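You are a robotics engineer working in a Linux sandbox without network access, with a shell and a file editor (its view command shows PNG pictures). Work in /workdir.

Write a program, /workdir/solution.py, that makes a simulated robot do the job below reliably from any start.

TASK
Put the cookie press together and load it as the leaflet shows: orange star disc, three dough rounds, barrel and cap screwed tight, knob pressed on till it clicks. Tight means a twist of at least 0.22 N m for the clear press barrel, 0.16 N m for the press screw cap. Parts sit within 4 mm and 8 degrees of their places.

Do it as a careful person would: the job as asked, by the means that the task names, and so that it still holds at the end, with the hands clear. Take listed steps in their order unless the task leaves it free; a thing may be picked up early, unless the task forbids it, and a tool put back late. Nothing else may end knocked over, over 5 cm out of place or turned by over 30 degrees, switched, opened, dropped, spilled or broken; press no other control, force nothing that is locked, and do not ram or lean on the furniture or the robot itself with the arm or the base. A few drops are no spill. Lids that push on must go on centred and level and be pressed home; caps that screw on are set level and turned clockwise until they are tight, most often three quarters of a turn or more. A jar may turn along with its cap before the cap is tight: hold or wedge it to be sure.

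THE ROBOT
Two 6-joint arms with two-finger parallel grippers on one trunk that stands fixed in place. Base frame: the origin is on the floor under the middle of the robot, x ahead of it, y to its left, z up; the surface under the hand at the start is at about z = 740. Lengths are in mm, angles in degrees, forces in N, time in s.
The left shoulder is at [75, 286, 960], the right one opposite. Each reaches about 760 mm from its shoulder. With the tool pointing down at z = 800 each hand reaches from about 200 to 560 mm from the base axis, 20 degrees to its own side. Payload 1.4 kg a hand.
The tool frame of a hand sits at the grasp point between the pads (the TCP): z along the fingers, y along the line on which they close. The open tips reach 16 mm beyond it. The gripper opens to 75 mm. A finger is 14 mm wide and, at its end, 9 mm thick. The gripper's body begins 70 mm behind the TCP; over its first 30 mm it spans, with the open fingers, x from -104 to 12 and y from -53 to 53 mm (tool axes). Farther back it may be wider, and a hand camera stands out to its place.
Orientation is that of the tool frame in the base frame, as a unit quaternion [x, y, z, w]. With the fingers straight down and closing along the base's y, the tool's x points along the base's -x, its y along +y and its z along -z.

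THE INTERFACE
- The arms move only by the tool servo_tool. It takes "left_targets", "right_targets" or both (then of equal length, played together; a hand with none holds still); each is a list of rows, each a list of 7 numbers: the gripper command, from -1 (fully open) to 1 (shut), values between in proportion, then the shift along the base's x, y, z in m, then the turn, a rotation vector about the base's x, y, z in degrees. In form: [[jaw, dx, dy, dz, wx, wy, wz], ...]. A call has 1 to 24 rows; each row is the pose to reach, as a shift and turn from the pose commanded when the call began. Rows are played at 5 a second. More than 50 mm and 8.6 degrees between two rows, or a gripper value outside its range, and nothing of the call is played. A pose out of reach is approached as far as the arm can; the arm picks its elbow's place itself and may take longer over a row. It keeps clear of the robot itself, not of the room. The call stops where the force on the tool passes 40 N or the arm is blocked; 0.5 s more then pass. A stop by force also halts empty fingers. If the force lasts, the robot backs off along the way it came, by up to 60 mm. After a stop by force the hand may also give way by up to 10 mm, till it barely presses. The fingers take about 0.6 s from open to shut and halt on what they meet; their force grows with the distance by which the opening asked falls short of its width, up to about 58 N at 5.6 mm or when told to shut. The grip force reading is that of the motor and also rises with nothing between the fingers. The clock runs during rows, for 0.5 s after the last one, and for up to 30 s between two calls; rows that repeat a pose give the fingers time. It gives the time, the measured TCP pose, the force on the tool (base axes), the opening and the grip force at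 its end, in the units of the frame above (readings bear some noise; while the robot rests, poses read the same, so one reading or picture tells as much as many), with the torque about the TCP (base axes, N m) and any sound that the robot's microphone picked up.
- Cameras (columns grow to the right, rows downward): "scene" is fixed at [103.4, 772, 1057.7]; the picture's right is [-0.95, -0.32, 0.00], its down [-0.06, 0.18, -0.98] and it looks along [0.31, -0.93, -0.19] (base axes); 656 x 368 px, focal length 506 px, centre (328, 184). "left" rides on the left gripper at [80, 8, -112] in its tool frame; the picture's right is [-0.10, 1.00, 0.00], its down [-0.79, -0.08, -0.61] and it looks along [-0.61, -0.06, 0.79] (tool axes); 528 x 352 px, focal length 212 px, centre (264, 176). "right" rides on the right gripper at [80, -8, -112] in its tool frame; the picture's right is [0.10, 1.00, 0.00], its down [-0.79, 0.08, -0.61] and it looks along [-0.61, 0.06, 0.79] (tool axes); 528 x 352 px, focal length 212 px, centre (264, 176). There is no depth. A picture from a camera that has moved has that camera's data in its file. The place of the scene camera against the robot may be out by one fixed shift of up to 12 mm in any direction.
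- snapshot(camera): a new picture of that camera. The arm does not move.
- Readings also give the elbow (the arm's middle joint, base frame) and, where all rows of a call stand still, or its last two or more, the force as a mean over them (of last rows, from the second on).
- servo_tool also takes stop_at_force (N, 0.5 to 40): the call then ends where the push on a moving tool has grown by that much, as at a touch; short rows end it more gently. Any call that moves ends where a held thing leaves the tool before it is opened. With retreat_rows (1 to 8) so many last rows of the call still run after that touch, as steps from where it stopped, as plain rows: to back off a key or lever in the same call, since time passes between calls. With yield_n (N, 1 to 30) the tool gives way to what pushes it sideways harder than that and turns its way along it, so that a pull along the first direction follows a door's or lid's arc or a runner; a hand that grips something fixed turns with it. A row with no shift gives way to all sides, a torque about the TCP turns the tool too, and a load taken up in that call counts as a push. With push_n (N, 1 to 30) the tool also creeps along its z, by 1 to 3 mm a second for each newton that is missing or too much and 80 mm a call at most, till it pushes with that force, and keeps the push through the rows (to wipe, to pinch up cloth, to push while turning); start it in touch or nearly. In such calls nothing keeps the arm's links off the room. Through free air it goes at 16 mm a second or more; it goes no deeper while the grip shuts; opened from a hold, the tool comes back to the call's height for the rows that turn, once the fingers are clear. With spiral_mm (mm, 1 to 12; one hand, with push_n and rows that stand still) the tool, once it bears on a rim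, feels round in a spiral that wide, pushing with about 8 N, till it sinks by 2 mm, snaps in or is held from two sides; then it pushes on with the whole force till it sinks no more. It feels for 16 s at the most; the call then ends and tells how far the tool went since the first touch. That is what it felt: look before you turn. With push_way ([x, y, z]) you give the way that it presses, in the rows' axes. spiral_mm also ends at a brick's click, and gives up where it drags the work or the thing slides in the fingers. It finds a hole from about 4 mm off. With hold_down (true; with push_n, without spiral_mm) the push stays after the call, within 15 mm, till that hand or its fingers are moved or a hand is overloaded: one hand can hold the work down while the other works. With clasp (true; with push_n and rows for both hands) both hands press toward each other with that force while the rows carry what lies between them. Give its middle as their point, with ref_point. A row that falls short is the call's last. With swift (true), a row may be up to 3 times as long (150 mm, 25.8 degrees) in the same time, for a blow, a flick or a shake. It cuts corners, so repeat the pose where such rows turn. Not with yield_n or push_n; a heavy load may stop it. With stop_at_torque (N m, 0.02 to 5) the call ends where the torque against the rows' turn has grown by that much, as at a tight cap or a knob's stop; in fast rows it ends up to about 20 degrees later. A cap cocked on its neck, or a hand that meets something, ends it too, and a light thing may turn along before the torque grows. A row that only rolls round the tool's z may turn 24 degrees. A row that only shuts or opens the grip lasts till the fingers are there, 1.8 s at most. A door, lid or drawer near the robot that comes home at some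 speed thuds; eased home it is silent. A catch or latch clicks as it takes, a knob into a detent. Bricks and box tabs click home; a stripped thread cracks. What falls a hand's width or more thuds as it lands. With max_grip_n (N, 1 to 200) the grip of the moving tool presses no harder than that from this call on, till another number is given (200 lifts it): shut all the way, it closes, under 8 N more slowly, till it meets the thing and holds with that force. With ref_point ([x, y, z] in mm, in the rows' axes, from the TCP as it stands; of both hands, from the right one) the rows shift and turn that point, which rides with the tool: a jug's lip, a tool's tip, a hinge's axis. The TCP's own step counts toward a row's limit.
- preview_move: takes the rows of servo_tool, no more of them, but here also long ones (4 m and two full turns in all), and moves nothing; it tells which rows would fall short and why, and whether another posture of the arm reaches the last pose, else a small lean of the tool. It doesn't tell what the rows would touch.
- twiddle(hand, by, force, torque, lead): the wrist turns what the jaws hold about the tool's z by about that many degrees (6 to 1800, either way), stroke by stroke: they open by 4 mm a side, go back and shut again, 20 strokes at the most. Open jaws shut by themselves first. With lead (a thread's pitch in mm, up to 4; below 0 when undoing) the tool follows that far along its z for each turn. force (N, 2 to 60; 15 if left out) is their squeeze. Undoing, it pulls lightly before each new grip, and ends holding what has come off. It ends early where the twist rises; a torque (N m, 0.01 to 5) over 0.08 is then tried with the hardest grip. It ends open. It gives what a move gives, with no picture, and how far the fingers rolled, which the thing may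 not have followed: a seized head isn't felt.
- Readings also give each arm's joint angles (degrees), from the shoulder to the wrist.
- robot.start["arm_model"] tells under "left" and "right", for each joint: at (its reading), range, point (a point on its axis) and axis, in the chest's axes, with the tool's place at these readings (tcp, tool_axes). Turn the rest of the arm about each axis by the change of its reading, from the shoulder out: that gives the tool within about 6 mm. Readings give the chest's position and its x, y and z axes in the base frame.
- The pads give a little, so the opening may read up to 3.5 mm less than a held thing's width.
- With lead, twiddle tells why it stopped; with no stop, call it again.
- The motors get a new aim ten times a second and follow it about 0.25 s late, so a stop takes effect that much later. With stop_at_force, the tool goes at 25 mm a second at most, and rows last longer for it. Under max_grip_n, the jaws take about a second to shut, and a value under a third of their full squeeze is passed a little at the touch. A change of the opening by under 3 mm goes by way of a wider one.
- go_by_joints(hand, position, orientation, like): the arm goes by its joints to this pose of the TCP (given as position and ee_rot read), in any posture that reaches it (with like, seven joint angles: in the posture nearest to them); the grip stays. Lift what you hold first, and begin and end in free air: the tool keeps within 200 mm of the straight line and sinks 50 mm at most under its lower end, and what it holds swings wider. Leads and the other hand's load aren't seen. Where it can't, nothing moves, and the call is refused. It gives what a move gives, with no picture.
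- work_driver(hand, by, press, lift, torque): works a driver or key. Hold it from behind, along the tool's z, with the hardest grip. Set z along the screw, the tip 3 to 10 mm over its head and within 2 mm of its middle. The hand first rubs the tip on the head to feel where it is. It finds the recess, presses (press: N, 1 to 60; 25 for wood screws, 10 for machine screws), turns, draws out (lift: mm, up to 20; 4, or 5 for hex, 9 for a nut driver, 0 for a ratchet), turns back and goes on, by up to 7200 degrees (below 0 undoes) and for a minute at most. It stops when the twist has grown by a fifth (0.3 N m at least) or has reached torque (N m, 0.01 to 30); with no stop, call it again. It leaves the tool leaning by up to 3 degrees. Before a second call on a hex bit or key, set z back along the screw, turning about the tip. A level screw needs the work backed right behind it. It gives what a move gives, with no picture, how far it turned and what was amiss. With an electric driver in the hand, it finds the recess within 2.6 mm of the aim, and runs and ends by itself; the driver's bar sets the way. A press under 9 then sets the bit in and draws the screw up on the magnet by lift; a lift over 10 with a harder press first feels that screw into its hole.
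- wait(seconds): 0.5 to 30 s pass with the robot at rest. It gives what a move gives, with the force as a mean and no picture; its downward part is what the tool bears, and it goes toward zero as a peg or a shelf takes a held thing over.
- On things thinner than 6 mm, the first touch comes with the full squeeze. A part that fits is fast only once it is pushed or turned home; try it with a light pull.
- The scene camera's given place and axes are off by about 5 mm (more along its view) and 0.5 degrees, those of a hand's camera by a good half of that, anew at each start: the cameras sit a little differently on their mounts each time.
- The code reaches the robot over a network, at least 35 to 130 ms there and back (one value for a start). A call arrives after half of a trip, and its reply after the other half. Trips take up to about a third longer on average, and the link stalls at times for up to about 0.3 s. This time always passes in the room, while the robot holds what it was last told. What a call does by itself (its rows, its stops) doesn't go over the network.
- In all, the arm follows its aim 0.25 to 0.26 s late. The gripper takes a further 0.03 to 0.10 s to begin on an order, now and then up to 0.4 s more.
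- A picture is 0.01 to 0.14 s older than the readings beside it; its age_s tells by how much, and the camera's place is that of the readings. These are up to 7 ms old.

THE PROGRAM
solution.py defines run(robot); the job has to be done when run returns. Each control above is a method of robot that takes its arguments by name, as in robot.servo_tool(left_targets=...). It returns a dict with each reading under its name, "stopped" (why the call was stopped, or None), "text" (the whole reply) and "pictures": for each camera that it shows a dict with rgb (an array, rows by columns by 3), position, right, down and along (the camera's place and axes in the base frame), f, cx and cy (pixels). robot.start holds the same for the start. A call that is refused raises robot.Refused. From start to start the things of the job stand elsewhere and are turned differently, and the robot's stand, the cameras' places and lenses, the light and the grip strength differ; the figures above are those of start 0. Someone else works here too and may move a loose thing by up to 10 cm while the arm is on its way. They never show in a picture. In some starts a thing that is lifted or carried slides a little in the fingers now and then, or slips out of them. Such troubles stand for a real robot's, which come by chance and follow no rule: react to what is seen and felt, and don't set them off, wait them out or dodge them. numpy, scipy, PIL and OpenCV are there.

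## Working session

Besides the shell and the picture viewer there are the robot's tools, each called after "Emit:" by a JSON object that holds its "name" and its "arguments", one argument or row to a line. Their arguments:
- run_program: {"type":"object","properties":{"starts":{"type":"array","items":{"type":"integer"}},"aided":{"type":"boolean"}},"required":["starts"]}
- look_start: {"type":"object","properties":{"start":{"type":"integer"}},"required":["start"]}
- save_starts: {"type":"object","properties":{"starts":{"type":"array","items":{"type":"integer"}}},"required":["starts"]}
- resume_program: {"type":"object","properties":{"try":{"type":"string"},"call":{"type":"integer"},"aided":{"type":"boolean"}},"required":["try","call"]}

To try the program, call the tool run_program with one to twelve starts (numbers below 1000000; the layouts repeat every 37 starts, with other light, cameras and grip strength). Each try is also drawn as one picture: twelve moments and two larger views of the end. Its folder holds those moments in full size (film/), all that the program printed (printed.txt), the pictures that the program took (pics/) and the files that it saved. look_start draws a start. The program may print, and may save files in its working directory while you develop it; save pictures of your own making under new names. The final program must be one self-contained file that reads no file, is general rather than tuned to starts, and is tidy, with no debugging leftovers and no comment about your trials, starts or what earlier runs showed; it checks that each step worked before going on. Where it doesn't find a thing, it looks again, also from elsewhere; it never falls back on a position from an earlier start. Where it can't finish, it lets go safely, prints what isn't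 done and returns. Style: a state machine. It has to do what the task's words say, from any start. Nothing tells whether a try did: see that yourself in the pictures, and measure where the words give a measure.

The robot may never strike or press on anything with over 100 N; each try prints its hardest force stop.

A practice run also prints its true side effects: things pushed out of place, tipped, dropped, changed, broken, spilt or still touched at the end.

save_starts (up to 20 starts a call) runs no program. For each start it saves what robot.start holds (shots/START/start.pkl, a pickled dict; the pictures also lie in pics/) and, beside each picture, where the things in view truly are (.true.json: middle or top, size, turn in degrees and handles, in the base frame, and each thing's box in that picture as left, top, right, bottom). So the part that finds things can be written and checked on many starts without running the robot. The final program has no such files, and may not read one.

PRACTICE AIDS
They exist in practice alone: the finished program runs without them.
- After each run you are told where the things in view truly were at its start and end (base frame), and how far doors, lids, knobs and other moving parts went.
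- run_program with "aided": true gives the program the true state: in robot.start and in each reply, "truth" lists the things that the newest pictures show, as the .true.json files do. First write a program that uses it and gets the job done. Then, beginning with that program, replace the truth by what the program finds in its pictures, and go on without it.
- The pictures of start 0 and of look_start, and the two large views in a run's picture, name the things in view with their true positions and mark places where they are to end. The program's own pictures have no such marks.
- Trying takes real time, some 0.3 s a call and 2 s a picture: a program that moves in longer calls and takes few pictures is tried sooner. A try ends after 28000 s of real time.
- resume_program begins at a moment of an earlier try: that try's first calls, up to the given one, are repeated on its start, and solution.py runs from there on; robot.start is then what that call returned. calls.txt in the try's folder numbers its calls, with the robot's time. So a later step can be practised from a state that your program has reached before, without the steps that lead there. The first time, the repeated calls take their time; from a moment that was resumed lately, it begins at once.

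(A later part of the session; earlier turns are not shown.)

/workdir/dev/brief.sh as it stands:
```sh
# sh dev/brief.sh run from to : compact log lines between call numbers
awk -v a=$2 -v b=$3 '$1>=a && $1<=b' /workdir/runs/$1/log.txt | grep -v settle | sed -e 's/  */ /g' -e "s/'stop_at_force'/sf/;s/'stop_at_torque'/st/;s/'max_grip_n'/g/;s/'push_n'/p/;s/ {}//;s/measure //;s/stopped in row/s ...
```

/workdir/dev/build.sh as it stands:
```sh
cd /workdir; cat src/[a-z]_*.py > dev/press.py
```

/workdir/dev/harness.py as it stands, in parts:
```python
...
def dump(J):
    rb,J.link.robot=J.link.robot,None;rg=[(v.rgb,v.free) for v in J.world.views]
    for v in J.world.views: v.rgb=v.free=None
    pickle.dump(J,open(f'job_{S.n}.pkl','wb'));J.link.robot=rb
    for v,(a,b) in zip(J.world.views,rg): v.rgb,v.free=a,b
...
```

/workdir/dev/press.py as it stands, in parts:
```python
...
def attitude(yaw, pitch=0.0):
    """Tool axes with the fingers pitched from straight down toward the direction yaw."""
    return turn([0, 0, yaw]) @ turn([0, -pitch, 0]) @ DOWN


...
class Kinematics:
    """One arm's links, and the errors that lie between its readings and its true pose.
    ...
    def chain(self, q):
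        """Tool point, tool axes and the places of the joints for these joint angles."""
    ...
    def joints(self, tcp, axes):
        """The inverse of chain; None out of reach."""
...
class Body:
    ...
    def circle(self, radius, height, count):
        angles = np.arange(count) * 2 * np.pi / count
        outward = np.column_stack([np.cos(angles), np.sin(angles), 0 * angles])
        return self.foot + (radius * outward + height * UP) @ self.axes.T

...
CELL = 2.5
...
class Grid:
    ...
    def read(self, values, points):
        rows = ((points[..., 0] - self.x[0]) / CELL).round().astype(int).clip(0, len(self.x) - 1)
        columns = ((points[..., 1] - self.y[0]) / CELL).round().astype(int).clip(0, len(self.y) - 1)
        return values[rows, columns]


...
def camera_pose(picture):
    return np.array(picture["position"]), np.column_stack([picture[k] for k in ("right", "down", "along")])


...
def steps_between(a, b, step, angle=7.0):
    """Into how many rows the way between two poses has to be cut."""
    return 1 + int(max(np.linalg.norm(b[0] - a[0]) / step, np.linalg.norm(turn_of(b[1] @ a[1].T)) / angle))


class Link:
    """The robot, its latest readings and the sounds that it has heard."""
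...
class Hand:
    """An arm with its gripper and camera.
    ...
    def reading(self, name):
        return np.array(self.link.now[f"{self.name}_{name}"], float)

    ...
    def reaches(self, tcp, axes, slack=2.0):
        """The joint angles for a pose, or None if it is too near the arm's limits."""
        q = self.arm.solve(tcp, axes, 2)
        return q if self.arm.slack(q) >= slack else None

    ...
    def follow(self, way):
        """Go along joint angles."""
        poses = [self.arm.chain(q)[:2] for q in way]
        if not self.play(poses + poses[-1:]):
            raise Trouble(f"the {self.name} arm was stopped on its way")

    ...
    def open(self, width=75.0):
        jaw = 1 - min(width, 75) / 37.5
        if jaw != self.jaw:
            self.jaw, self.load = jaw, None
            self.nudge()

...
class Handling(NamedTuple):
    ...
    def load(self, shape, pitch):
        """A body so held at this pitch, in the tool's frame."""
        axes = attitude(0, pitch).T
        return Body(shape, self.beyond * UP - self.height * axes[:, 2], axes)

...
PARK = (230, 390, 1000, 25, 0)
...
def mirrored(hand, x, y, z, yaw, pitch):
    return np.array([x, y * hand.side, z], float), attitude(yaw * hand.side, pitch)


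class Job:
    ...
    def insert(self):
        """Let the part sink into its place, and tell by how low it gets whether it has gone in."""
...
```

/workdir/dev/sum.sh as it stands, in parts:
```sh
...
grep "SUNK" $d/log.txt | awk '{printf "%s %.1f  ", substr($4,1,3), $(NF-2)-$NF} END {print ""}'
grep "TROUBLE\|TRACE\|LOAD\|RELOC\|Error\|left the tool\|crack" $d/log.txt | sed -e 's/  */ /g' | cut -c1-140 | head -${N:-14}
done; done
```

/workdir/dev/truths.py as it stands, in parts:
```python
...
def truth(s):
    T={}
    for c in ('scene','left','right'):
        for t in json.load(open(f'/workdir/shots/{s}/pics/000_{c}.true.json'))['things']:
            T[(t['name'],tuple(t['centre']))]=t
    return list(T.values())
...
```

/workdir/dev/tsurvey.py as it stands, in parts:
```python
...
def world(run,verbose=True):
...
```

```bash
cd /workdir; sh dev/build.sh; cat > solution.py <<'E'
import sys,pickle; sys.path.insert(0,'/workdir/dev')
from press import *
def run(robot):
    L=Link(robot);out=[]
    for name,side in(('left',1),('right',-1)):
        H=Hand(L,name,side)
        def go(q):
            a=H.q;probes=[H.arm.chain(x)[:2] for x in np.linspace(a,q,5)]
            count=max(steps_between(p,r,8,1.8) for p,r in zip(probes,probes[1:]));H.follow(list(np.linspace(a,q,count+1)[1:]))
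        q0=np.array([0,25,75,70,90,0.])
        go(q0);robot.wait(seconds=5)
        for tag,q in(('wrist',q0+[0,0,0,-30,0,0]),('wristback',q0),('elbow',q0+[0,30,-50,0,0,0]),('all',q0+[0,5,10,-25,0,0]))[:4 if name=='left' else 3]:
            go(q);t0=L.now['t'];t=t0
            for w in(0,0.5,1,2,6):
                if w: L.now=robot.wait(seconds=w)
                p=robot.snapshot(camera=name)['pictures'][name];out.append((name,tag,L.now['t']-t0,H.q,p))
        go(H.reaches(*mirrored(H,*PARK),-1))
    pickle.dump(out,open('out.pkl','wb'))
E
cat > tmp/chk24.py <<'E'
import pickle,numpy as np,cv2,sys
sys.path.insert(0,'dev')
from press import *
np.set_printoptions(precision=1,suppress=True,linewidth=200)
for run in sys.argv[1:]:
  out=pickle.load(open(f'runs/{run}/out.pkl','rb'));line=''
  for i,(name,tag,t,q,p) in enumerate(out):
    ref=out[(i//5)*5+4][4]
    a=cv2.cvtColor(p['rgb'],cv2.COLOR_RGB2GRAY);b=cv2.cvtColor(ref['rgb'],cv2.COLOR_RGB2GRAY)
    r=cv2.matchTemplate(cv2.copyMakeBorder(cv2.Laplacian(cv2.GaussianBlur(a,(0,0),1.5),cv2.CV_32F),60,0,0,0,0)[:260,130:398],cv2.Laplacian(cv2.GaussianBlur(b,(0,0),1.5),cv2.CV_32F)[30:140,150:378],cv2.TM_CCOEFF_NORMED)
    y,x=np.unravel_index(r.argmax(),r.shape);
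    e0,A0=camera_pose(ref);e1,A1=camera_pose(p);ray=A0@[0,(85-176)/212,1];P=e0+ray*(740-e0[2])/ray[2];c=(P-e1)@A1;pred=np.array([212*c[0]/c[2],176+212*c[1]/c[2]-85])
    if i%5==0: line+=f'\n{run} {name} {tag}: '
    if i%5<4: line+=f't{t:.1f} ({x-20-pred[0]:.0f},{y-90-pred[1]:.0f}) r{pred[1]:.0f} c{r.max():.1f} | '
  print(line)
E
```

```text
(no output)
```

Emit:
{"name": "run_program", "arguments": {
  "starts": [7,0],
  "aided": true
}}

```text
start 7: the program crashed; ended at 68 s after 43 calls; force stops 0; side effects: none; picture: runs/024_start7/film.png
truly, at the start (base frame, mm): press foot ring middle [542.0, -117.0, 752.0], turned -72.0 degrees; orange star disc middle [328.0, 76.0, 760.0], turned -58.0 degrees; cocoa dough round middle [272.0, -275.0, 756.0], turned 100.0 degrees; vanilla dough round middle [298.0, -196.0, 758.0], turned 29.0 degrees; cocoa dough round middle [363.0, -78.0, 752.0], turned -25.0 degrees; press plunger middle [508.0, 5.0, 785.0], turned 10.0 degrees; clear press barrel middle [503.0, 82.0, 787.0], turned -177.0 degrees; press screw cap middle [488.0, -241.0, 748.0], turned -7.0 degrees; red press knob middle [241.0, -114.0, 754.0], turned 34.0 degrees; pink cookie mailer right inner wall middle [300.0, 423.0, 741.0], turned to -0.0 degrees (shut 90.0, open 0.0); pink cookie mailer right wall top middle [300.0, 454.0, 741.0], turned to -0.0 degrees (shut 90.0, open 0.0); small white board middle [292.0, -220.0, 743.0], turned -78.0 degrees; pink cookie mailer right outer wall middle [300.0, 486.0, 741.0], turned to -0.0 degrees (shut 90.0, open 0.0); yellow carton middle [348.0, 314.0, 754.0], turned -95.0 degrees; brown carton middle [238.0, 314.0, 754.0], turned -86.0 degrees; pink cookie mailer right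 front ear middle [221.0, 497.0, 741.0], turned to -0.0 degrees (shut 90.0, open 0.0)
truly, at the end (base frame, mm): press foot ring middle [542.0, -117.0, 752.0], turned -72.0 degrees; orange star disc middle [328.0, 76.0, 760.0], turned -58.0 degrees; cocoa dough round middle [272.0, -275.0, 756.0], turned 100.0 degrees; vanilla dough round middle [298.0, -196.0, 758.0], turned 29.0 degrees; cocoa dough round middle [363.0, -78.0, 752.0], turned -25.0 degrees; press plunger middle [508.0, 5.0, 785.0], turned 10.0 degrees; clear press barrel middle [503.0, 82.0, 787.0], turned -177.0 degrees; press screw cap middle [488.0, -241.0, 748.0], turned -7.0 degrees; red press knob middle [241.0, -114.0, 754.0], turned 34.0 degrees; small white board middle [292.0, -220.0, 743.0], turned -78.0 degrees; brown carton middle [238.0, 314.0, 754.0], turned -86.0 degrees; pink cookie mailer right inner wall middle [300.0, 423.0, 741.0], turned to -0.0 degrees (shut 90.0, open 0.0); pink cookie mailer right wall top middle [300.0, 454.0, 741.0], turned to -0.0 degrees (shut 90.0, open 0.0); pink cookie mailer right front ear middle [221.0, 497.0, 741.0], turned to -0.0 degrees (shut 90.0, open 0.0); pink cookie mailer right outer wall middle [300.0, 486.0, 741.0], turned to -0.0 degrees (shut 90.0, open 0.0); yellow carton middle [348.0, 314.0, 754.0], turned -95.0 degrees
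truly, parts that move: pink cookie mailer right inner wall turns from 90 (shut) to 0 (open) degrees: -0 at the start, -0 to -0 on the way, -0 at the end; pink cookie mailer right wall top turns from 90 (shut) to 0 (open) degrees: -0 at the start, -0 to -0 on the way, -0 at the end; pink cookie mailer right outer wall turns from 90 (shut) to 0 (open) degrees: -0 at the start, -0 to -0 on the way, -0 at the end; pink cookie mailer right front ear turns from 90 (shut) to 0 (open) degrees: -0 at the start, -0 to -0 on the way, -0 at the end; pink cookie mailer right lid wing turns from 90 (shut) to 0 (open) degrees: 0 at the start, 0 to 0 on the way, 0 at the end; pink cookie mailer right back ear turns from 90 (shut) to 0 (open) degrees: 0 at the start, 0 to 0 on the way, 0 at the end
Traceback (most recent call last):
  File "solution.py", line 6, in run
    H=Hand(L,name,side)
  File "/workdir/dev/press.py", line 748, in __init__
    eye, eye_axes = camera_pose(link.now["pictures"][name])
                                ~~~~~~~~~~~~~~~~~~~~^^^^^^
KeyError: 'right'

start 0: the program crashed; ended at 67 s after 43 calls; force stops 0; side effects: none; picture: runs/024_start0/film.png
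truly, at the start (base frame, mm): press foot ring middle [264.0, -4.0, 752.0], turned -59.0 degrees; orange star disc middle [335.0, 92.0, 760.0], turned -90.0 degrees; cocoa dough round middle [421.0, -8.0, 752.0], turned 149.0 degrees; vanilla dough round middle [561.0, 133.0, 752.0], turned -63.0 degrees; cocoa dough round middle [279.0, -217.0, 752.0], turned 153.0 degrees; press plunger middle [548.0, -55.0, 785.0], turned 136.0 degrees; clear press barrel middle [401.0, -227.0, 787.0], turned -16.0 degrees; press screw cap middle [539.0, -134.0, 748.0], turned -99.0 degrees; red press knob middle [364.0, 168.0, 754.0], turned 154.0 degrees; yellow flower disc middle [255.0, 92.0, 760.0], turned -90.0 degrees; small white board middle [363.0, -136.0, 743.0], turned -90.0 degrees; wooden disc rest middle [335.0, 92.0, 749.0], turned -90.0 degrees; blue clover disc middle [415.0, 91.0, 760.0], turned -90.0 degrees; clear square lid middle [333.0, -422.0, 760.0], turned -90.0 degrees; brown carton middle [288.0, 364.0, 754.0], turned -86.0 degrees; yellow carton middle [398.0, 364.0, 754.0], turned -95.0 degrees
truly, at the end (base frame, mm): press foot ring middle [264.0, -4.0, 752.0], turned -59.0 degrees; orange star disc middle [335.0, 92.0, 760.0], turned -90.0 degrees; cocoa dough round middle [421.0, -8.0, 752.0], turned 149.0 degrees; vanilla dough round middle [561.0, 133.0, 752.0], turned -63.0 degrees; cocoa dough round middle [279.0, -217.0, 752.0], turned 153.0 degrees; press plunger middle [548.0, -55.0, 785.0], turned 136.0 degrees; clear press barrel middle [401.0, -227.0, 787.0], turned -16.0 degrees; press screw cap middle [539.0, -134.0, 748.0], turned -99.0 degrees; red press knob middle [364.0, 168.0, 754.0], turned 154.0 degrees; small white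 board middle [363.0, -136.0, 743.0], turned -90.0 degrees; yellow carton middle [398.0, 364.0, 754.0], turned -95.0 degrees; clear square lid middle [333.0, -422.0, 760.0], turned -90.0 degrees; blue clover disc middle [415.0, 91.0, 760.0], turned -90.0 degrees; wooden disc rest middle [335.0, 92.0, 749.0], turned -90.0 degrees; yellow flower disc middle [255.0, 92.0, 760.0], turned -90.0 degrees; green carton middle [508.0, 364.0, 754.0], turned -87.0 degrees
truly, parts that move: pink cookie mailer right inner wall turns from 90 (shut) to 0 (open) degrees: -0 at the start, -0 to -0 on the way, -0 at the end; pink cookie mailer right back ear turns from 90 (shut) to 0 (open) degrees: 0 at the start, 0 to 0 on the way, 0 at the end; pink cookie mailer right lid wing turns from 90 (shut) to 0 (open) degrees: 0 at the start, 0 to 0 on the way, 0 at the end
Traceback (most recent call last):
  File "solution.py", line 6, in run
    H=Hand(L,name,side)
  File "/workdir/dev/press.py", line 748, in __init__
    eye, eye_axes = camera_pose(link.now["pictures"][name])
                                ~~~~~~~~~~~~~~~~~~~~^^^^^^
KeyError: 'right'
```

```bash
cd /workdir; python3 - <<'E'
s=open('solution.py').read()
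s=s.replace("""    for name,side in(('left',1),('right',-1)):
        H=Hand(L,name,side)
""","""    for H in(Hand(L,'left',1),Hand(L,'right',-1)):
        name=H.name
""")
open('solution.py','w').write(s)
E
```

```text
(no output)
```

Emit:
{"name": "run_program", "arguments": {
  "starts": [7],
  "aided": true
}}

```text
start 7: the program ran to its end; ended at 122 s after 76 calls; force stops 0; side effects: none; picture: runs/025_start7/film.png
truly, at the start (base frame, mm): press foot ring middle [542.0, -117.0, 752.0], turned -72.0 degrees; orange star disc middle [328.0, 76.0, 760.0], turned -58.0 degrees; cocoa dough round middle [272.0, -275.0, 756.0], turned 100.0 degrees; vanilla dough round middle [298.0, -196.0, 758.0], turned 29.0 degrees; cocoa dough round middle [363.0, -78.0, 752.0], turned -25.0 degrees; press plunger middle [508.0, 5.0, 785.0], turned 10.0 degrees; clear press barrel middle [503.0, 82.0, 787.0], turned -177.0 degrees; press screw cap middle [488.0, -241.0, 748.0], turned -7.0 degrees; red press knob middle [241.0, -114.0, 754.0], turned 34.0 degrees; pink cookie mailer right inner wall middle [300.0, 423.0, 741.0], turned to -0.0 degrees (shut 90.0, open 0.0); pink cookie mailer right wall top middle [300.0, 454.0, 741.0], turned to -0.0 degrees (shut 90.0, open 0.0); small white board middle [292.0, -220.0, 743.0], turned -78.0 degrees; pink cookie mailer right outer wall middle [300.0, 486.0, 741.0], turned to -0.0 degrees (shut 90.0, open 0.0); yellow carton middle [348.0, 314.0, 754.0], turned -95.0 degrees; brown carton middle [238.0, 314.0, 754.0], turned -86.0 degrees; pink cookie mailer right front ear middle [221.0, 497.0, 741.0], turned to -0.0 degrees (shut 90.0, open 0.0)
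truly, at the end (base frame, mm): press foot ring middle [542.0, -117.0, 752.0], turned -72.0 degrees; orange star disc middle [328.0, 76.0, 760.0], turned -58.0 degrees; cocoa dough round middle [272.0, -275.0, 756.0], turned 100.0 degrees; vanilla dough round middle [298.0, -196.0, 758.0], turned 29.0 degrees; cocoa dough round middle [363.0, -78.0, 752.0], turned -25.0 degrees; press plunger middle [508.0, 5.0, 785.0], turned 10.0 degrees; clear press barrel middle [503.0, 82.0, 787.0], turned -177.0 degrees; press screw cap middle [488.0, -241.0, 748.0], turned -7.0 degrees; red press knob middle [241.0, -114.0, 754.0], turned 34.0 degrees; clear square lid middle [283.0, -472.0, 760.0], turned -90.0 degrees; pink cookie mailer right front ear middle [221.0, 497.0, 741.0], turned to -0.0 degrees (shut 90.0, open 0.0); small white board middle [292.0, -220.0, 743.0], turned -78.0 degrees; pink cookie mailer front wall middle [220.0, 609.0, 741.0], turned to 0.0 degrees (shut 90.0, open 0.0); green carton middle [458.0, 314.0, 754.0], turned -87.0 degrees; red divider strip middle [416.0, -577.0, 760.0], turned -90.0 degrees; pink cookie mailer right lid wing middle [460.0, 506.0, 741.0], turned to 0.0 degrees (shut 90.0, open 0.0)
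truly, parts that move: pink cookie mailer right inner wall turns from 90 (shut) to 0 (open) degrees: -0 at the start, -0 to -0 on the way, -0 at the end; pink cookie mailer right wall top turns from 90 (shut) to 0 (open) degrees: -0 at the start, -0 to -0 on the way, -0 at the end; pink cookie mailer right outer wall turns from 90 (shut) to 0 (open) degrees: -0 at the start, -0 to -0 on the way, -0 at the end; pink cookie mailer right front ear turns from 90 (shut) to 0 (open) degrees: -0 at the start, -0 to -0 on the way, -0 at the end; pink cookie mailer right lid wing turns from 90 (shut) to 0 (open) degrees: 0 at the start, 0 to 0 on the way, 0 at the end; pink cookie mailer right back ear turns from 90 (shut) to 0 (open) degrees: 0 at the start, 0 to 0 on the way, 0 at the end; pink cookie mailer front wall turns from 90 (shut) to 0 (open) degrees: 0 at the start, 0 to 0 on the way, 0 at the end
```

```bash
cd /workdir; python3 tmp/chk24.py 025_start7
```

```text
025_start7 left wrist: t0.0 (0,0) r-0 c0.8 | t1.2 (0,0) r-0 c0.8 | t2.8 (0,0) r-0 c0.8 | t5.5 (0,0) r-0 c0.8 | 
025_start7 left wristback: t0.0 (-0,-0) r0 c0.8 | t1.2 (0,-0) r0 c0.8 | t2.9 (0,-0) r0 c0.8 | t5.6 (0,-0) r0 c0.8 | 
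025_start7 left elbow: t0.0 (2,-49) r7 c0.2 | t1.1 (1,-19) r-3 c0.4 | t2.8 (0,0) r-0 c0.7 | t5.5 (0,0) r-0 c0.8 | 
025_start7 left all: t0.0 (-1,52) r3 c0.1 | t1.2 (-2,14) r4 c0.5 | t2.8 (-0,0) r1 c0.7 | t5.5 (-0,-0) r0 c0.7 | 
025_start7 right wrist: t0.0 (0,-0) r0 c0.8 | t1.1 (0,-0) r0 c0.8 | t2.8 (0,-0) r0 c0.8 | t5.5 (0,-0) r0 c0.9 | 
025_start7 right wristback: t0.0 (0,-0) r0 c0.8 | t1.2 (0,-0) r0 c0.8 | t2.8 (0,-0) r0 c0.8 | t5.5 (-0,-0) r0 c0.8 | 
025_start7 right elbow: t0.0 (0,0) r-0 c0.8 | t1.2 (0,-0) r0 c0.9 | t2.9 (-0,-0) r0 c0.9 | t5.6 (-0,-0) r0 c0.9 | 
```

```bash
cd /workdir; python3 - <<'E'
import pickle,numpy as np,cv2
np.set_printoptions(precision=1,suppress=True,linewidth=200)
out=pickle.load(open('runs/025_start7/out.pkl','rb'))
for name,tag,t,q,p in out[10:20]+out[30:32]: print(name,tag,round(t,1),q,np.array(p['position']),p['age_s'])
ims=[cv2.resize(out[i][4]['rgb'],None,fx=.6,fy=.6,interpolation=cv2.INTER_AREA) for i in(10,11,12,15,16,17)]
cv2.imwrite('tmp/m.png',np.vstack([np.hstack(ims[:3]),np.hstack(ims[3:])])[...,::-1])
E
sed -n 20,48p runs/025_start7/calls.txt | tr '\n' ';'
```

```text
left elbow 0.0 [ 0.  56.8 22.6 72.4 90.2  0.1] [ 482.5  307.9 1034.3] 0.033
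left elbow 1.1 [ 0.  55.7 23.8 71.1 90.1  0.1] [ 483.9  307.8 1039.2] 0.051
left elbow 2.8 [ 0.  56.2 23.2 71.7 90.1  0.1] [ 483.3  307.6 1038. ] 0.048
left elbow 5.5 [ 0.  56.1 23.3 71.6 90.1  0.1] [ 483.3  307.6 1038. ] 0.039
left elbow 12.2 [ 0.  56.  23.7 71.4 90.1  0.1] [ 483.2  307.6 1037.9] 0.046
left all 0.0 [ 0.1 28.5 86.3 43.1 90.   0.1] [386.5 307.2 977.6] 0.044
left all 1.2 [ 0.1 28.6 86.2 43.7 90.   0.1] [386.1 307.1 977.7] 0.029
left all 2.8 [ 0.1 28.5 85.9 43.6 90.   0.1] [387.8 307.1 979.2] 0.039
left all 5.5 [ 0.1 28.5 85.8 43.6 90.   0.1] [387.9 307.1 979.3] 0.039
left all 12.2 [ 0.1 28.6 85.7 43.7 90.   0.1] [388.2 307.3 979.3] 0.036
right elbow 0.0 [ 0.  54.5 25.8 69.7 90.   0. ] [ 482.9 -308.  1039.3] 0.027
right elbow 1.2 [-0.  54.5 26.2 69.6 90.  -0. ] [ 482.9 -308.2 1038.9] 0.045
20 29.4 s snapshot;21 36.0 s wait;22 36.0 s snapshot;23 38.3 s servo_tool;24 38.4 s snapshot;25 39.4 s wait;26 39.5 s snapshot;27 41.1 s wait;28 41.2 s snapshot;29 43.8 s wait;30 43.9 s snapshot;31 50.5 s wait;32 50.6 s snapshot;33 52.6 s servo_tool;34 52.7 s snapshot;35 53.8 s wait;36 53.9 s snapshot;37 55.4 s wait;38 55.5 s snapshot;39 58.1 s wait;40 58.2 s snapshot;41 64.8 s wait;42 64.9 s snapshot;43 67.9 s servo_tool;44 69.7 s servo_tool;45 75.3 s wait;46 77.1 s servo_tool;47 77.2 s snapshot;48 78.2 s wait;
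```

View /workdir/tmp/m.png

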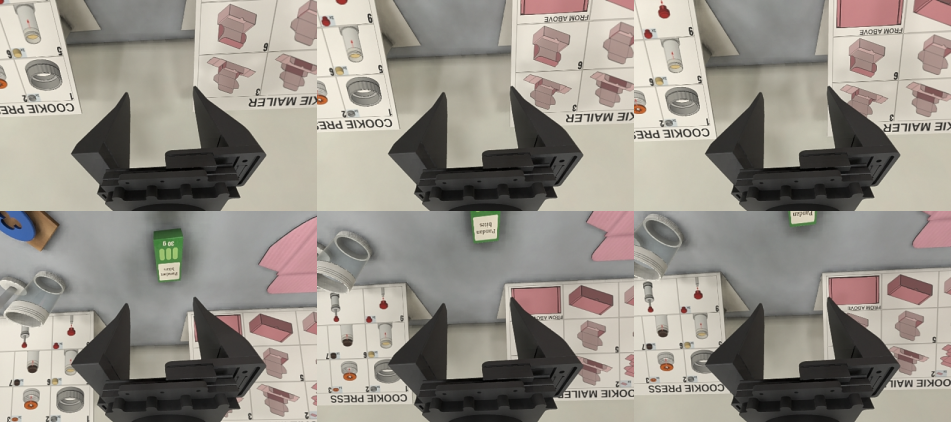

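```bash
cd /workdir; python3 - <<'E'
import pickle,numpy as np,cv2,sys
sys.path.insert(0,'dev')
from press import *
np.set_printoptions(precision=1,suppress=True,linewidth=200)
out=pickle.load(open('runs/023_start7/out.pkl','rb'))
for i in(0,4,5,9,10,14):
    tag,t,q,p,tr=out[i];e,A=camera_pose(p);s=''
    for T in tr:
        if any(k in T['name'] for k in('barrel','plunger','foot ring','screw cap')):
            c=(np.array(T['centre'])-e)@A;s+=f" {T['name'][-6:]} {np.array([264+212*c[0]/c[2],176+212*c[1]/c[2]])} {T.get('box') or T.get('boxes')}"
    print(tag,s)
print(out[0][4][0])
E
python3 - <<'E'
import pickle,numpy as np
np.set_printoptions(precision=1,suppress=True,linewidth=200)
import glob
for run in sorted(glob.glob('/workdir/runs/022*')):
    R,C=pickle.load(open(run+'/recs.pkl','rb'))
    for h in('left','right'):
        q=[(o[h+'_joint angles'][3],n) for n,st,name,k,o in C if h+'_targets' in k]
        print(run[-7:],h,sorted(q)[:8])
E
```

```text
out  t ring [ 322.9 -249.7] None lunger [205.2 164. ] None barrel [259.4 125.9] None ew cap [ 91.3 209.6] None
out rest  t ring [ 322.4 -352.3] None lunger [203.6 133.8] None barrel [256.2  93.6] None ew cap [ 93.2 182.9] None
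back  t ring [259.9 134.8] None lunger [160.8 289.2] None barrel [206.6 276.4] None ew cap [ 48.  291.1] None
back rest  t ring [260.1 134.8] None lunger [161.  289.2] None barrel [206.8 276.4] None ew cap [ 48.1 291. ] None
smooth  t ring [ 321.3 -282.3] None lunger [203.8 153.5] None barrel [257.4 114.7] None ew cap [ 91.1 200.3] None
smooth rest  t ring [ 321.7 -276.7] None lunger [204.  155.5] None barrel [257.7 116.9] None ew cap [ 90.9 202.1] None
{'name': 'press foot ring', 'centre': [368.0, 215.0, 752.0], 'size': [58.0, 58.0, 24.0], 'yaw': -36.0, 'tilt': 0, 'foot_top_z': [740.0, 764.0]}Traceback (most recent call last):
  File "<stdin>", line 5, in <module>
ModuleNotFoundError: No module named 'press'
```

```bash
cd /workdir; sh dev/brief.sh 022_start7 68 100 200; cd dev; python3 - <<'E'
import pickle,numpy as np
np.set_printoptions(precision=1,suppress=True,linewidth=200)
import glob
for run in sorted(glob.glob('/workdir/runs/022*')):
    R,C=pickle.load(open(run+'/recs.pkl','rb'))
    for h in('left','right'):
        q=[(o[h+'_joint angles'][3],n) for n,st,name,k,o in C if h+'_targets' in k]
        print(run[-7:],h,sorted(q)[:8])
E
```

```text
68 t125 . l tcp [377.7 215.8 821.5] yaw-15 F [-0.2 0.8 -0.5] Tz -0.01 w 72.4 
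68 t125 INSPECT orange disc
69 t125 press True q0.52 [376.8 209.7 740. ] moved [-0.2 -0.1 0. ] true [365, 215, 752] y-35 T0 z740 
69 t125 FETCH barrel
72 t129 barrel False q0.06 [515.3 75.8 739.9] moved [0. 0. 0.] true [503, 82, 787] y-177 T0 z740 
72 t129 TRACE barrel False [515.3 75.8 739.9] true [503, 82, 787] y-177 T0 z740
77 t136 TRACE barrel False [515.3 75.8 739.9] true [503, 82, 787] y-177 T0 z740
79 t140 TRACE barrel True [515.3 76.1 740. ] true [503, 82, 787] y-177 T0 z740
82 t145 barrel True q0.53 [515.5 75.9 740. ] moved [0.4 0.1 0. ] true [503, 82, 787] y-177 T0 z740 
86 t151 . l {g: 200} tcp [513.5 77. 824.8] yaw-26 F [-2.5 1.2 0.6] Tz 0.0 w 47.0 
89 t154 LINE_UP barrel
91 t158 press True q0.44 [381.6 204.4 740. ] moved [ 4.4 -5.3 0. ] true [365, 215, 752] y-35 T0 z740 ERR barrel l out 8.8 side 5.7 z 8.0 pitch 10 T4
91 t158 LINE_UP barrel
93 t160 press True q0.49 [378. 210.7 740. ] moved [-3.6 6.3 0. ] true [365, 215, 752] y-35 T0 z740 ERR barrel l out 0.8 side 1.3 z -0.3 pitch 10 T2
93 t160 LINE_UP barrel
95 t163 press True q0.43 [378.3 210.8 740. ] moved [0.4 0.1 0. ] true [365, 215, 752] y-35 T0 z740 ERR barrel l out 0.6 side 1.3 z -0.2 pitch 10 T0
100 t172 INSERT barrel
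_start0 left [(36.6, 208), (36.9, 211), (36.9, 217), (38.7, 210), (38.8, 209), (38.9, 212), (40.1, 179), (41.0, 186)]
_start0 right [(22.4, 291), (23.9, 282), (25.4, 290), (26.9, 284), (27.6, 285), (30.5, 287), (31.4, 286), (32.3, 288)]
_start1 left [(27.8, 360), (29.0, 348), (30.8, 358), (31.8, 359), (32.0, 341), (32.0, 352), (32.0, 354), (32.9, 346)]
_start1 right [(27.1, 209), (28.2, 39), (30.2, 202), (30.4, 257), (32.5, 32), (32.9, 34), (33.0, 147), (33.6, 249)]
_start2 left [(56.0, 12), (61.5, 6), (87.7, 10), (92.3, 2), (97.0, 8), (107.1, 16), (109.0, 4), (115.9, 14)]
_start2 right [(36.6, 50), (37.6, 49), (38.1, 47), (38.2, 44), (38.3, 46), (39.1, 38), (39.3, 40), (39.6, 41)]
_start7 left [(21.0, 188), (22.8, 233), (26.0, 73), (26.6, 71), (28.1, 89), (30.1, 186), (30.3, 81), (30.3, 184)]
_start7 right [(29.9, 330), (31.0, 286), (43.1, 333), (44.0, 332), (45.8, 39), (47.7, 41), (47.9, 42), (48.0, 43)]
```

```bash
cd /workdir; cat > solution.py <<'E'
import sys,pickle; sys.path.insert(0,'/workdir/dev')
from press import *
def run(robot):
    L=Link(robot);out=[]
    A=(Hand(L,'left',1),Hand(L,'right',-1))
    def go(H,q,slow=1):
        a=H.q;probes=[H.arm.chain(x)[:2] for x in np.linspace(a,q,5)]
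        count=slow*max(steps_between(p,r,8,1.8) for p,r in zip(probes,probes[1:]));H.follow(list(np.linspace(a,q,count+1)[1:]));return count
    for H,seq in((A[0],[(25,75,0),(45,40,1),(15,110,1),(45,55,1),(25,75,0),(50,32,1),(25,75,1),(55,25,3),(25,75,3),(55,25,0),(50,32,1),(55,25,1)]),(A[1],[(25,75,0),(58,20,1),(25,75,1),(60,17,1),(25,75,1)])):
        name=H.name
        for q1,q2,slow in seq:
            n=go(H,np.array([0,q1,q2,70,90,0.]),slow or 1);t0=L.now['t']
            if not slow: L.now=robot.wait(seconds=4);continue
            for w in(0,4):
                if w: L.now=robot.wait(seconds=w)
                p=robot.snapshot(camera=name)['pictures'][name];out.append((name,f'{q1},{q2} rows {n}',H.reading('wrist_force'),H.q,p))
        go(H,H.reaches(*mirrored(H,*PARK),-1))
    pickle.dump(out,open('out.pkl','wb'))
E
cat > tmp/chk24.py <<'E'
import pickle,numpy as np,cv2,sys
sys.path.insert(0,'dev')
from press import *
np.set_printoptions(precision=1,suppress=True,linewidth=200)
for run in sys.argv[1:]:
  out=pickle.load(open(f'runs/{run}/out.pkl','rb'))
  for (name,tag,F,q,p),(_,_,F2,q2,ref) in zip(out[::2],out[1::2]):
    a=cv2.cvtColor(p['rgb'],cv2.COLOR_RGB2GRAY);b=cv2.cvtColor(ref['rgb'],cv2.COLOR_RGB2GRAY)
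    r=cv2.matchTemplate(cv2.copyMakeBorder(cv2.Laplacian(cv2.GaussianBlur(a,(0,0),1.5),cv2.CV_32F),60,0,0,0,0)[:260,130:398],cv2.Laplacian(cv2.GaussianBlur(b,(0,0),1.5),cv2.CV_32F)[30:140,150:378],cv2.TM_CCOEFF_NORMED)
    y,x=np.unravel_index(r.argmax(),r.shape);
    e0,A0=camera_pose(ref);e1,A1=camera_pose(p);ray=A0@[0,(85-176)/212,1];P=e0+ray*(740-e0[2])/ray[2];c=(P-e1)@A1;pred=np.array([212*c[0]/c[2],176+212*c[1]/c[2]-85])
    print(name,tag,f'({x-20-pred[0]:.0f},{y-90-pred[1]:.0f}) r{pred[1]:.0f} c{r.max():.1f}',q[1:4],q2[1:4],F,F2)
E
```

```text
(no output)
```

Emit:
{"name": "run_program", "arguments": {
  "starts": [7],
  "aided": true
}}

```text
start 7: the program ran to its end; ended at 127 s after 62 calls; force stops 0; side effects: none; picture: runs/026_start7/film.png
truly, at the start (base frame, mm): press foot ring middle [542.0, -117.0, 752.0], turned -72.0 degrees; orange star disc middle [328.0, 76.0, 760.0], turned -58.0 degrees; cocoa dough round middle [272.0, -275.0, 756.0], turned 100.0 degrees; vanilla dough round middle [298.0, -196.0, 758.0], turned 29.0 degrees; cocoa dough round middle [363.0, -78.0, 752.0], turned -25.0 degrees; press plunger middle [508.0, 5.0, 785.0], turned 10.0 degrees; clear press barrel middle [503.0, 82.0, 787.0], turned -177.0 degrees; press screw cap middle [488.0, -241.0, 748.0], turned -7.0 degrees; red press knob middle [241.0, -114.0, 754.0], turned 34.0 degrees; pink cookie mailer right inner wall middle [300.0, 423.0, 741.0], turned to -0.0 degrees (shut 90.0, open 0.0); pink cookie mailer right wall top middle [300.0, 454.0, 741.0], turned to -0.0 degrees (shut 90.0, open 0.0); small white board middle [292.0, -220.0, 743.0], turned -78.0 degrees; pink cookie mailer right outer wall middle [300.0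, 486.0, 741.0], turned to -0.0 degrees (shut 90.0, open 0.0); yellow carton middle [348.0, 314.0, 754.0], turned -95.0 degrees; brown carton middle [238.0, 314.0, 754.0], turned -86.0 degrees; pink cookie mailer right front ear middle [221.0, 497.0, 741.0], turned to -0.0 degrees (shut 90.0, open 0.0)
truly, at the end (base frame, mm): press foot ring middle [542.0, -117.0, 752.0], turned -72.0 degrees; orange star disc middle [328.0, 76.0, 760.0], turned -58.0 degrees; cocoa dough round middle [272.0, -275.0, 756.0], turned 100.0 degrees; vanilla dough round middle [298.0, -196.0, 758.0], turned 29.0 degrees; cocoa dough round middle [363.0, -78.0, 752.0], turned -25.0 degrees; press plunger middle [508.0, 5.0, 785.0], turned 10.0 degrees; clear press barrel middle [503.0, 82.0, 787.0], turned -177.0 degrees; press screw cap middle [488.0, -241.0, 748.0], turned -7.0 degrees; red press knob middle [241.0, -114.0, 754.0], turned 34.0 degrees; clear square lid middle [283.0, -472.0, 760.0], turned -90.0 degrees; small white board middle [292.0, -220.0, 743.0], turned -78.0 degrees; pink cookie mailer front wall middle [220.0, 609.0, 741.0], turned to 0.0 degrees (shut 90.0, open 0.0); green carton middle [458.0, 314.0, 754.0], turned -87.0 degrees; red divider strip middle [416.0, -577.0, 760.0], turned -90.0 degrees; red divider strip middle [449.0, -577.0, 760.0], turned -90.0 degrees; clear gift box middle [283.0, -672.0, 758.0], turned -90.0 degrees
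truly, parts that move: pink cookie mailer right inner wall turns from 90 (shut) to 0 (open) degrees: -0 at the start, -0 to -0 on the way, -0 at the end; pink cookie mailer right wall top turns from 90 (shut) to 0 (open) degrees: -0 at the start, -0 to -0 on the way, -0 at the end; pink cookie mailer right outer wall turns from 90 (shut) to 0 (open) degrees: -0 at the start, -0 to -0 on the way, -0 at the end; pink cookie mailer right front ear turns from 90 (shut) to 0 (open) degrees: -0 at the start, -0 to -0 on the way, -0 at the end; pink cookie mailer right lid wing turns from 90 (shut) to 0 (open) degrees: 0 at the start, 0 to 0 on the way, 0 at the end; pink cookie mailer right back ear turns from 90 (shut) to 0 (open) degrees: 0 at the start, 0 to 0 on the way, 0 at the end; pink cookie mailer front wall turns from 90 (shut) to 0 (open) degrees: 0 at the start, 0 to 0 on the way, 0 at the end
```

```bash
cd /workdir; python3 tmp/chk24.py 026_start7
```

```text
left 45,40 rows 5 (0,0) r-0 c0.8 [45.1 39.2 70.7] [44.8 39.8 70.4] [5.1 0.3 1.5] [3.4 0.5 2.2]
left 15,110 rows 11 (0,0) r-0 c0.8 [ 15.6 110.1  69.1] [ 15.6 110.1  69.1] [ 1.5 -1.2  0.1] [ 1.   0.5 -0.5]
left 45,55 rows 9 (-0,-0) r0 c0.7 [44.5 55.4 70.4] [44.6 55.3 70.5] [-1.7 -0.3 -1. ] [-1.8  0.2  0.3]
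left 50,32 rows 6 (1,-16) r-1 c0.5 [49.8 30.8 72.1] [49.4 32.1 70.9] [ 4.1 -0.2  2.3] [3.1 0.2 1. ]
left 25,75 rows 6 (-0,0) r2 c0.8 [25.1 75.9 69.6] [25.3 75.9 69.8] [-0.4  0.1 -0.2] [-2.7 -0.5 -2.7]
left 55,25 rows 21 (1,-19) r-3 c0.4 [55.  23.9 69.8] [55.1 24.2 69.9] [ 3.3 -0.3  1.1] [4.1 0.7 1.1]
left 25,75 rows 21 (0,0) r-0 c0.8 [25.5 74.4 70. ] [25.5 74.4 70. ] [ 3.6 -0.5  2.3] [ 1.7 -0.4  0. ]
left 50,32 rows 1 (-2,10) r5 c0.4 [48.  34.5 68. ] [48.3 33.3 68.3] [-3.5  0.  -3.9] [-4.  -0.2 -2.7]
left 55,25 rows 1 (1,-40) r6 c0.5 [58.1 21.4 73.3] [57.6 22.4 72.3] [ 6.7 -0.3  1.5] [ 6.9 -0.5  1. ]
right 58,20 rows 7 (-0,-1) r-0 c0.8 [57.5 20.6 69.4] [56.9 21.9 68.7] [1.7 0.8 0.8] [2.1 0.8 0.4]
right 25,75 rows 7 (-0,0) r-0 c0.8 [25.9 74.8 69.7] [25.9 74.8 69.7] [ 2.  -0.4  0.8] [ 0.5 -1.1  0.7]
right 60,17 rows 8 (-0,-1) r-0 c0.8 [58.2 18.5 69.4] [58.8 17.4 70.1] [-0.1  0.8 -0.3] [ 0.8 -0.2  0.4]
right 25,75 rows 8 (-0,0) r-0 c0.8 [26.2 75.1 69.5] [26.2 75.2 69.5] [ 1.1 -1.2  1.5] [ 1.8 -1.1  0.1]
```

```bash
cd /workdir; cat dev/truths.py; cat dev/tplan.py; ls shots | wc -l; ls tmp | head -50
```

```text
import json,glob,pickle
import numpy as np
def truth(s):
    T={}
    for c in ('scene','left','right'):
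        for t in json.load(open(f'/workdir/shots/{s}/pics/000_{c}.true.json'))['things']:
            T[(t['name'],tuple(t['centre']))]=t
    return list(T.values())
if __name__=='__main__':
  short={'press foot ring':'ring','orange star disc':'disc','cocoa dough round':'co','vanilla dough round':'va','press plunger':'pl','clear press barrel':'bar','press screw cap':'cap','red press knob':'knob','small white board':'board','wooden disc rest':'rest'}
  for s in range(40):
    T=truth(s)
    o=[]
    for n,k in short.items():
        for t in T:
            if t['name']==n: o.append(f"{k}({t['centre'][0]:.0f},{t['centre'][1]:.0f},{t['foot_top_z'][0]:.0f}"+(f",y{t['yaw']:.0f}" if k in('board','rest') else '')+(f" T{t['tilt']}" if t['tilt'] else '')+")")
    print(s,' '.join(o))
  print({t['name'] for s in range(40) for t in truth(s)})
"""offline: plan all layouts from the truth"""
import sys,time; sys.path.insert(0,'/workdir/dev')
from press import *
from truths import truth
import pickle
N={'orange star disc':DISC,'blue clover disc':BLUE,'yellow flower disc':YELLOW,'cocoa dough round':COCOA,'vanilla dough round':VANILLA,'red press knob':KNOB,'press screw cap':CAP,'press foot ring':RING,'press plunger':PLUNGER,'clear press barrel':BARREL}
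class Rb: Refused=Exception
def setpose(J,h,q):
    p,R,_=h.arm.chain(q);J.link.now[h.name+'_position']=p;J.link.now[h.name+'_ee_rot']=Rotation.from_matrix(R).as_quat()
def fake(s):
    rb=Rb();rb.start=pickle.load(open(f'/workdir/shots/{s}/start.pkl','rb'));J=Job(rb);T=truth(s);P=J.planner;g=P.grid
    for t in sorted(T,key=lambda t:'orange' not in t['name']):
        if t['name'] in N: J.world.things.append(Thing(N[t['name']],Body(N[t['name']].shape,[*t['centre'][:2],max(740,t['foot_top_z'][0])])))
    F=np.array([t.body.foot for t in J.world.things]);edge=max(F[:,0].max()+50-430,min(F[:,0].min()-25,380))
    bare=((g.x[:,None]>edge)&(g.x[:,None]<edge+430)&(g.y>F[:,1].min()-30)).astype(np.uint8)
    for t in T:
        if 'size' in t and t['name'] not in N:
            a=np.radians(t['yaw']);dx=g.x[:,None]-t['centre'][0];dy=g.y-t['centre'][1]
            bare[(abs(dx*np.cos(a)+dy*np.sin(a))<t['size'][0]/2)&(abs(-dx*np.sin(a)+dy*np.cos(a))<t['size'][1]/2)]=0
    D=[t.body.foot for t in J.world.things if t.kind in(DISC,BLUE,YELLOW)];al=max((a-b for a in D for b in D),key=np.linalg.norm);al=al/np.linalg.norm(al) if al.any() else AHEAD
    P.rest=[(*(D[0]+k*al)[:2],32,750) for k in range(-90,91,15)]
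    for r in P.rest: bare[g.distance_from(r)<30]=0
    P.bare=bare;P.leaflet=edge+430;J.press=next(t for t in J.world.things if t.kind is RING)
    return J
if __name__=='__main__':
  for s in map(int,sys.argv[1:]):
    t0=time.time();J=fake(s);P=J.planner;o=[]
    try: place,J.main=P.site(J.press,J.hands)
    except Trouble as e: print(s,e);continue
    mv=apart(place,J.press.body.foot);o.append(f"{J.main.name[0]}({place[0]:.0f},{place[1]:.0f}) mv{mv:.0f} r{apart(place,J.main.arm.base):.0f}/{apart(place,J.other(J.main).arm.base):.0f}")
    def grip(t,H):
        try:
            g=J.best_grip(t,HANDLING[t.kind],place,H);z=g.axes[:,2]
            room=P.room_at(g.hand,[g.pose(t.body,b) for b in(0,25,50)],g.handling.opening,P.obstacles(t))
            o.append(f"{t.kind.name[:3]}:{g.hand.name[0]}{np.degrees(np.arccos(-z[2])):.0f}"+(f"({room:.0f})" if room<10 else ''))
        except Trouble: o.append(t.kind.name.upper()+'!!')
    if mv>5: grip(J.press,(0,35))
    J.press.body=Body(RING.shape,place)
    for k,st in enumerate(STEPS):
        J.done=k;t=min([t for t in J.world.things if t.kind is st.kind],key=lambda t:apart(t.body.foot,place));grip(t,(st.release,st.mouth+30))
        J.world.things.remove(t);J.loose=J.press.kind;J.restack(st.seat)
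        if st.twist:
            h=J.main;g=J.screwing_grip();h.load=g.handling.load(J.press.kind.shape,0)
            room=P.room_at(h,[upright(h,h.load,place+z*UP,sw) for sw in(100,0,-100) for z in(0,50)],75,P.obstacles(J.press))
            J.world.things.remove(J.press);setpose(J,h,h.reaches(*g.pose(J.press.body)))
            try: m,p=P.meeting(h,J.other(h));o.append(f"[{room and round(room)} {m[0]:.0f},{m[1]:.0f},{m[2]:.0f},{p}]")
            except Trouble: o.append('MEET!!')
            J.world.things.append(J.press);h.load=None
    print(s,*o,'%.0fs'%(time.time()-t0),flush=True)
40
W1.pkl
W13.pkl
W2.pkl
W21.pkl
W3.pkl
W4.pkl
W7.pkl
W9.pkl
a.txt
b.txt
ba_005_start0.pkl
ba_005_start5.pkl
bare.py
cal.pkl
chk23.py
chk24.py
f_left.png
f_right.png
fing.pkl
m.png
m2.png
near.py
src_ctx3
true_019_start1.pkl
true_021_start0.pkl
true_021_start1.pkl
```

```bash
cd /workdir/dev; python3 - <<'E'
from truths import truth
import numpy as np
short={'press foot ring':'ring','orange star disc':'disc','cocoa dough round':'co','vanilla dough round':'va','press plunger':'pl','clear press barrel':'bar','press screw cap':'cap','red press knob':'knob'}
for s in range(37):
    T=[t for t in truth(s) if t['name'] in short];r=[(min(np.hypot(t['centre'][0]-60,t['centre'][1]-y) for y in(300,-300)),short[t['name']]) for t in T]
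    xs=[t['centre'][0] for t in T]
    print(s,len(T),'x%d-%d'%(min(xs),max(xs)),' '.join(f'{n}{d:.0f}' for d,n in sorted(r)[::-1] if d>575),end=' | ')
from press import *
print()
A=Kinematics(1)
for low in(15,30,40):
  o=[]
  for pitch in(0,10,20,30,40,45,50,55):
    for r in range(800,300,-2):
        ax=attitude(0,pitch);q=A.joints(np.array([60+r,300,752])-ax[:,2]*11,ax)
        if q is not None and q[2]>low: break
    o.append((pitch,r))
  print(low,o)
E
```

```text
0 9 x264-561  | 1 9 x268-587  | 2 9 x410-745 cap701 pl689 bar662 | 3 9 x365-693 knob677 va664 cap597 | 4 9 x214-515  | 5 9 x314-611  | 6 9 x293-594  | 7 9 x241-542  | 8 9 x241-562  | 9 9 x373-635 ring630 cap588 | 10 9 x358-657 bar624 pl610 | 11 9 x257-607 co619 | 12 9 x264-606 va608 | 13 9 x426-689 cap655 knob631 co581 | 14 9 x369-673 bar651 cap615 | 15 9 x203-539  | 16 9 x265-562  | 17 9 x235-564  | 18 9 x369-636 va628 pl598 | 19 9 x307-625 cap635 | 20 9 x352-657 pl642 cap614 | 21 9 x210-551  | 22 9 x325-675 knob634 co623 cap599 | 23 9 x243-582  | 24 9 x299-645 va622 knob611 | 25 9 x376-630 knob592 pl590 cap579 | 26 9 x235-573  | 27 9 x291-596 pl577 | 28 9 x284-573  | 29 9 x240-546  | 30 9 x281-562  | 31 9 x230-560  | 32 9 x257-586 knob594 | 33 9 x312-647 va617 cap593 | 34 9 x334-585  | 35 9 x216-582 cap581 | 36 9 x243-576  | 
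15 [(0, 490), (10, 534), (20, 578), (30, 622), (40, 662), (45, 682), (50, 700), (55, 716)]
30 [(0, 484), (10, 528), (20, 572), (30, 616), (40, 658), (45, 676), (50, 694), (55, 710)]
40 [(0, 476), (10, 520), (20, 564), (30, 608), (40, 650), (45, 668), (50, 686), (55, 702)]
```

```bash
cd /workdir/dev; ls ../runs/022_start2/*.pkl; cat > bare.py <<'E'
import sys,pickle,glob; sys.path.insert(0,'/workdir/dev')
from press import *
def draw(J,extra=()):
    P=J.planner;g=P.grid;im=np.repeat(cv2.resize(P.bare*150+50,None,fx=2,fy=2,interpolation=0)[...,None],3,2)
    px=lambda p:(int((p[1]-g.y[0])/CELL*2),int((p[0]-g.x[0])/CELL*2))
    for t in J.world.things: cv2.circle(im,px(t.body.foot),int(t.body.shape.radius/CELL*2),(0,0,255),1);cv2.putText(im,t.kind.name[:3],px(t.body.foot),0,.4,(255,0,0))
    for h in J.hands:
        for r in(430,620): cv2.circle(im,px(h.arm.base),int(r/CELL*2),(0,160,0),1)
    cv2.line(im,px((P.leaflet,-400)),px((P.leaflet,440)),(0,255,255))
    for p in extra: cv2.circle(im,px(p),23,(255,0,255),2)
    return im
if __name__=='__main__':
    ims=[]
    for r in sys.argv[1:]:
        f=min(glob.glob(f'/workdir/runs/{r}/job_*.pkl'),key=lambda s:int(s.split('_')[-1][:-4]));ims.append(draw(pickle.load(open(f,'rb'))))
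    cv2.imwrite('/workdir/tmp/m.png',np.hstack(ims))
E
python3 bare.py 022_start2
```

```text
../runs/022_start2/job_30.pkl
../runs/022_start2/job_33.pkl
../runs/022_start2/job_36.pkl
../runs/022_start2/job_39.pkl
../runs/022_start2/job_42.pkl
../runs/022_start2/job_45.pkl
../runs/022_start2/job_48.pkl
../runs/022_start2/job_51.pkl
../runs/022_start2/recs.pkl
```

View /workdir/tmp/m.png

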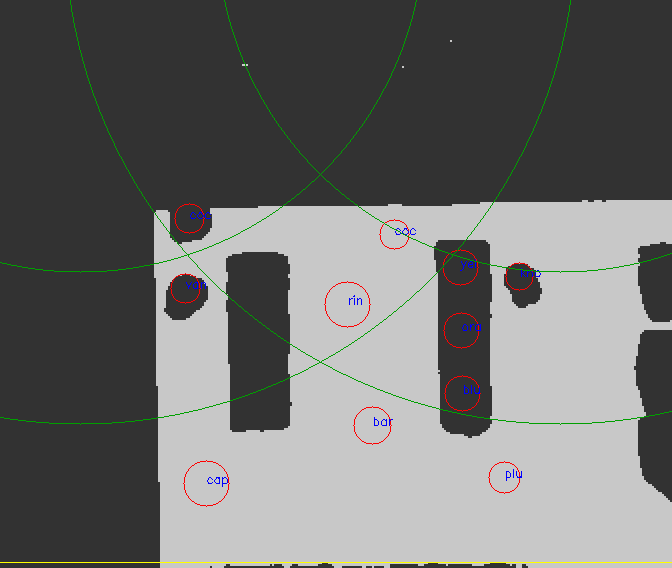

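```bash
cd /workdir; for s in 0 1 7; do grep -h "LOAD\|ERR" runs/022_start$s/log.txt | sed -e 's/  */ /g;s/measure press.*ERR/ERR/' | grep -A1 LOAD | grep -v '^--' | cut -c1-150; done
```

```text
188 t315 LOAD [-4. -0.5 26.4] d [-3.6 -0.4 3.3] pitch -2.4 d-2.4 w 38.0 true [506, 184, 793] y46 T1 z781
207 t340 LOAD [-6.1 -1. 29.9] d [-4. -1.2 5.3] pitch -3.8 d-3.5 w 38.1 true [333, -54, 895] y7 T1 z883
207 t340 ERR vanilla l out 1.8 side -0.3 z -3.2 pitch -4 T1
359 t584 LOAD [ -0.2 0. 119.8] d [-0.5 -0.3 -1.2] pitch -0.7 d-1.0 w 56.4 true [336, -61, 787] y-83 T1 z774
378 t613 ERR knob l out -0.5 side 1.5 z 0.2 pitch 10 T1
173 t298 LOAD [-1.8 0.5 31.1] d [-0.5 -0.3 2.8] pitch -2.0 d-2.2 w 38.5 true [352, -75, 895] y-9 T0 z883
173 t298 ERR vanilla r out 1.9 side -0.2 z -2.6 pitch -2 T0
304 t508 LOAD [ 1.8 0.9 119.2] d [ 0.9 0.5 -0.8] pitch 0.9 d1.0 w 56.6 true [352, -161, 872] y-10 T0 z860
330 t556 LOAD [ 5.7 0.8 119.7] d [ 2.5 -0.1 0.5] pitch 1.8 d0.9 w 55.1 true [346, -88, 787] y20 T1 z774
361 t608 ERR knob l out -0.9 side -0.0 z 1.8 pitch 15 T0
174 t300 LOAD [ 5.1 -0.6 103.2] d [ 1.8 0.2 -0.2] pitch 3.6 d3.4 w 46.6 true [366, 198, 790] y-42 T3 z776
198 t337 LOAD [-6.7 -0.5 27.2] d [-5. -1.9 0.6] pitch -1.2 d-1.1 w 38.4 true [378, 189, 898] y67 T1 z885
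198 t337 ERR cocoa r l out 1.0 side 0.2 z -0.7 pitch -1 T1
245 t408 LOAD [-5.2 -1.1 29.6] d [-2.9 -1.3 1.8] pitch 10.0 d4.7 w 38.5 true [373, 191, 897] y79 T0 z885
245 t408 ERR vanilla l out 2.2 side -0.8 z -1.9 pitch 10 T0
287 t469 LOAD [ 7.3 0.6 26.2] d [-3.5 0.1 3. ] pitch 32.0 d2.1 w 38.1 true [375, 196, 894] y154 T0 z881
287 t469 ERR cocoa r r out 1.6 side 0.0 z -0.4 pitch 32 T0
379 t630 LOAD [ -0.4 -0.4 118.7] d [-1. 0.8 -0.8] pitch 0.8 d0.8 w 56.8 true [270, 206, 875] y-95 T1 z863
402 t680 LOAD [ 2.1 -0.8 117.9] d [ 1. -0.3 -0.7] pitch 1.7 d1.0 w 56.8 true [383, 180, 786] y-46 T3 z772
421 t709 ERR knob l out 0.9 side 1.2 z -0.3 pitch 0 T1
```

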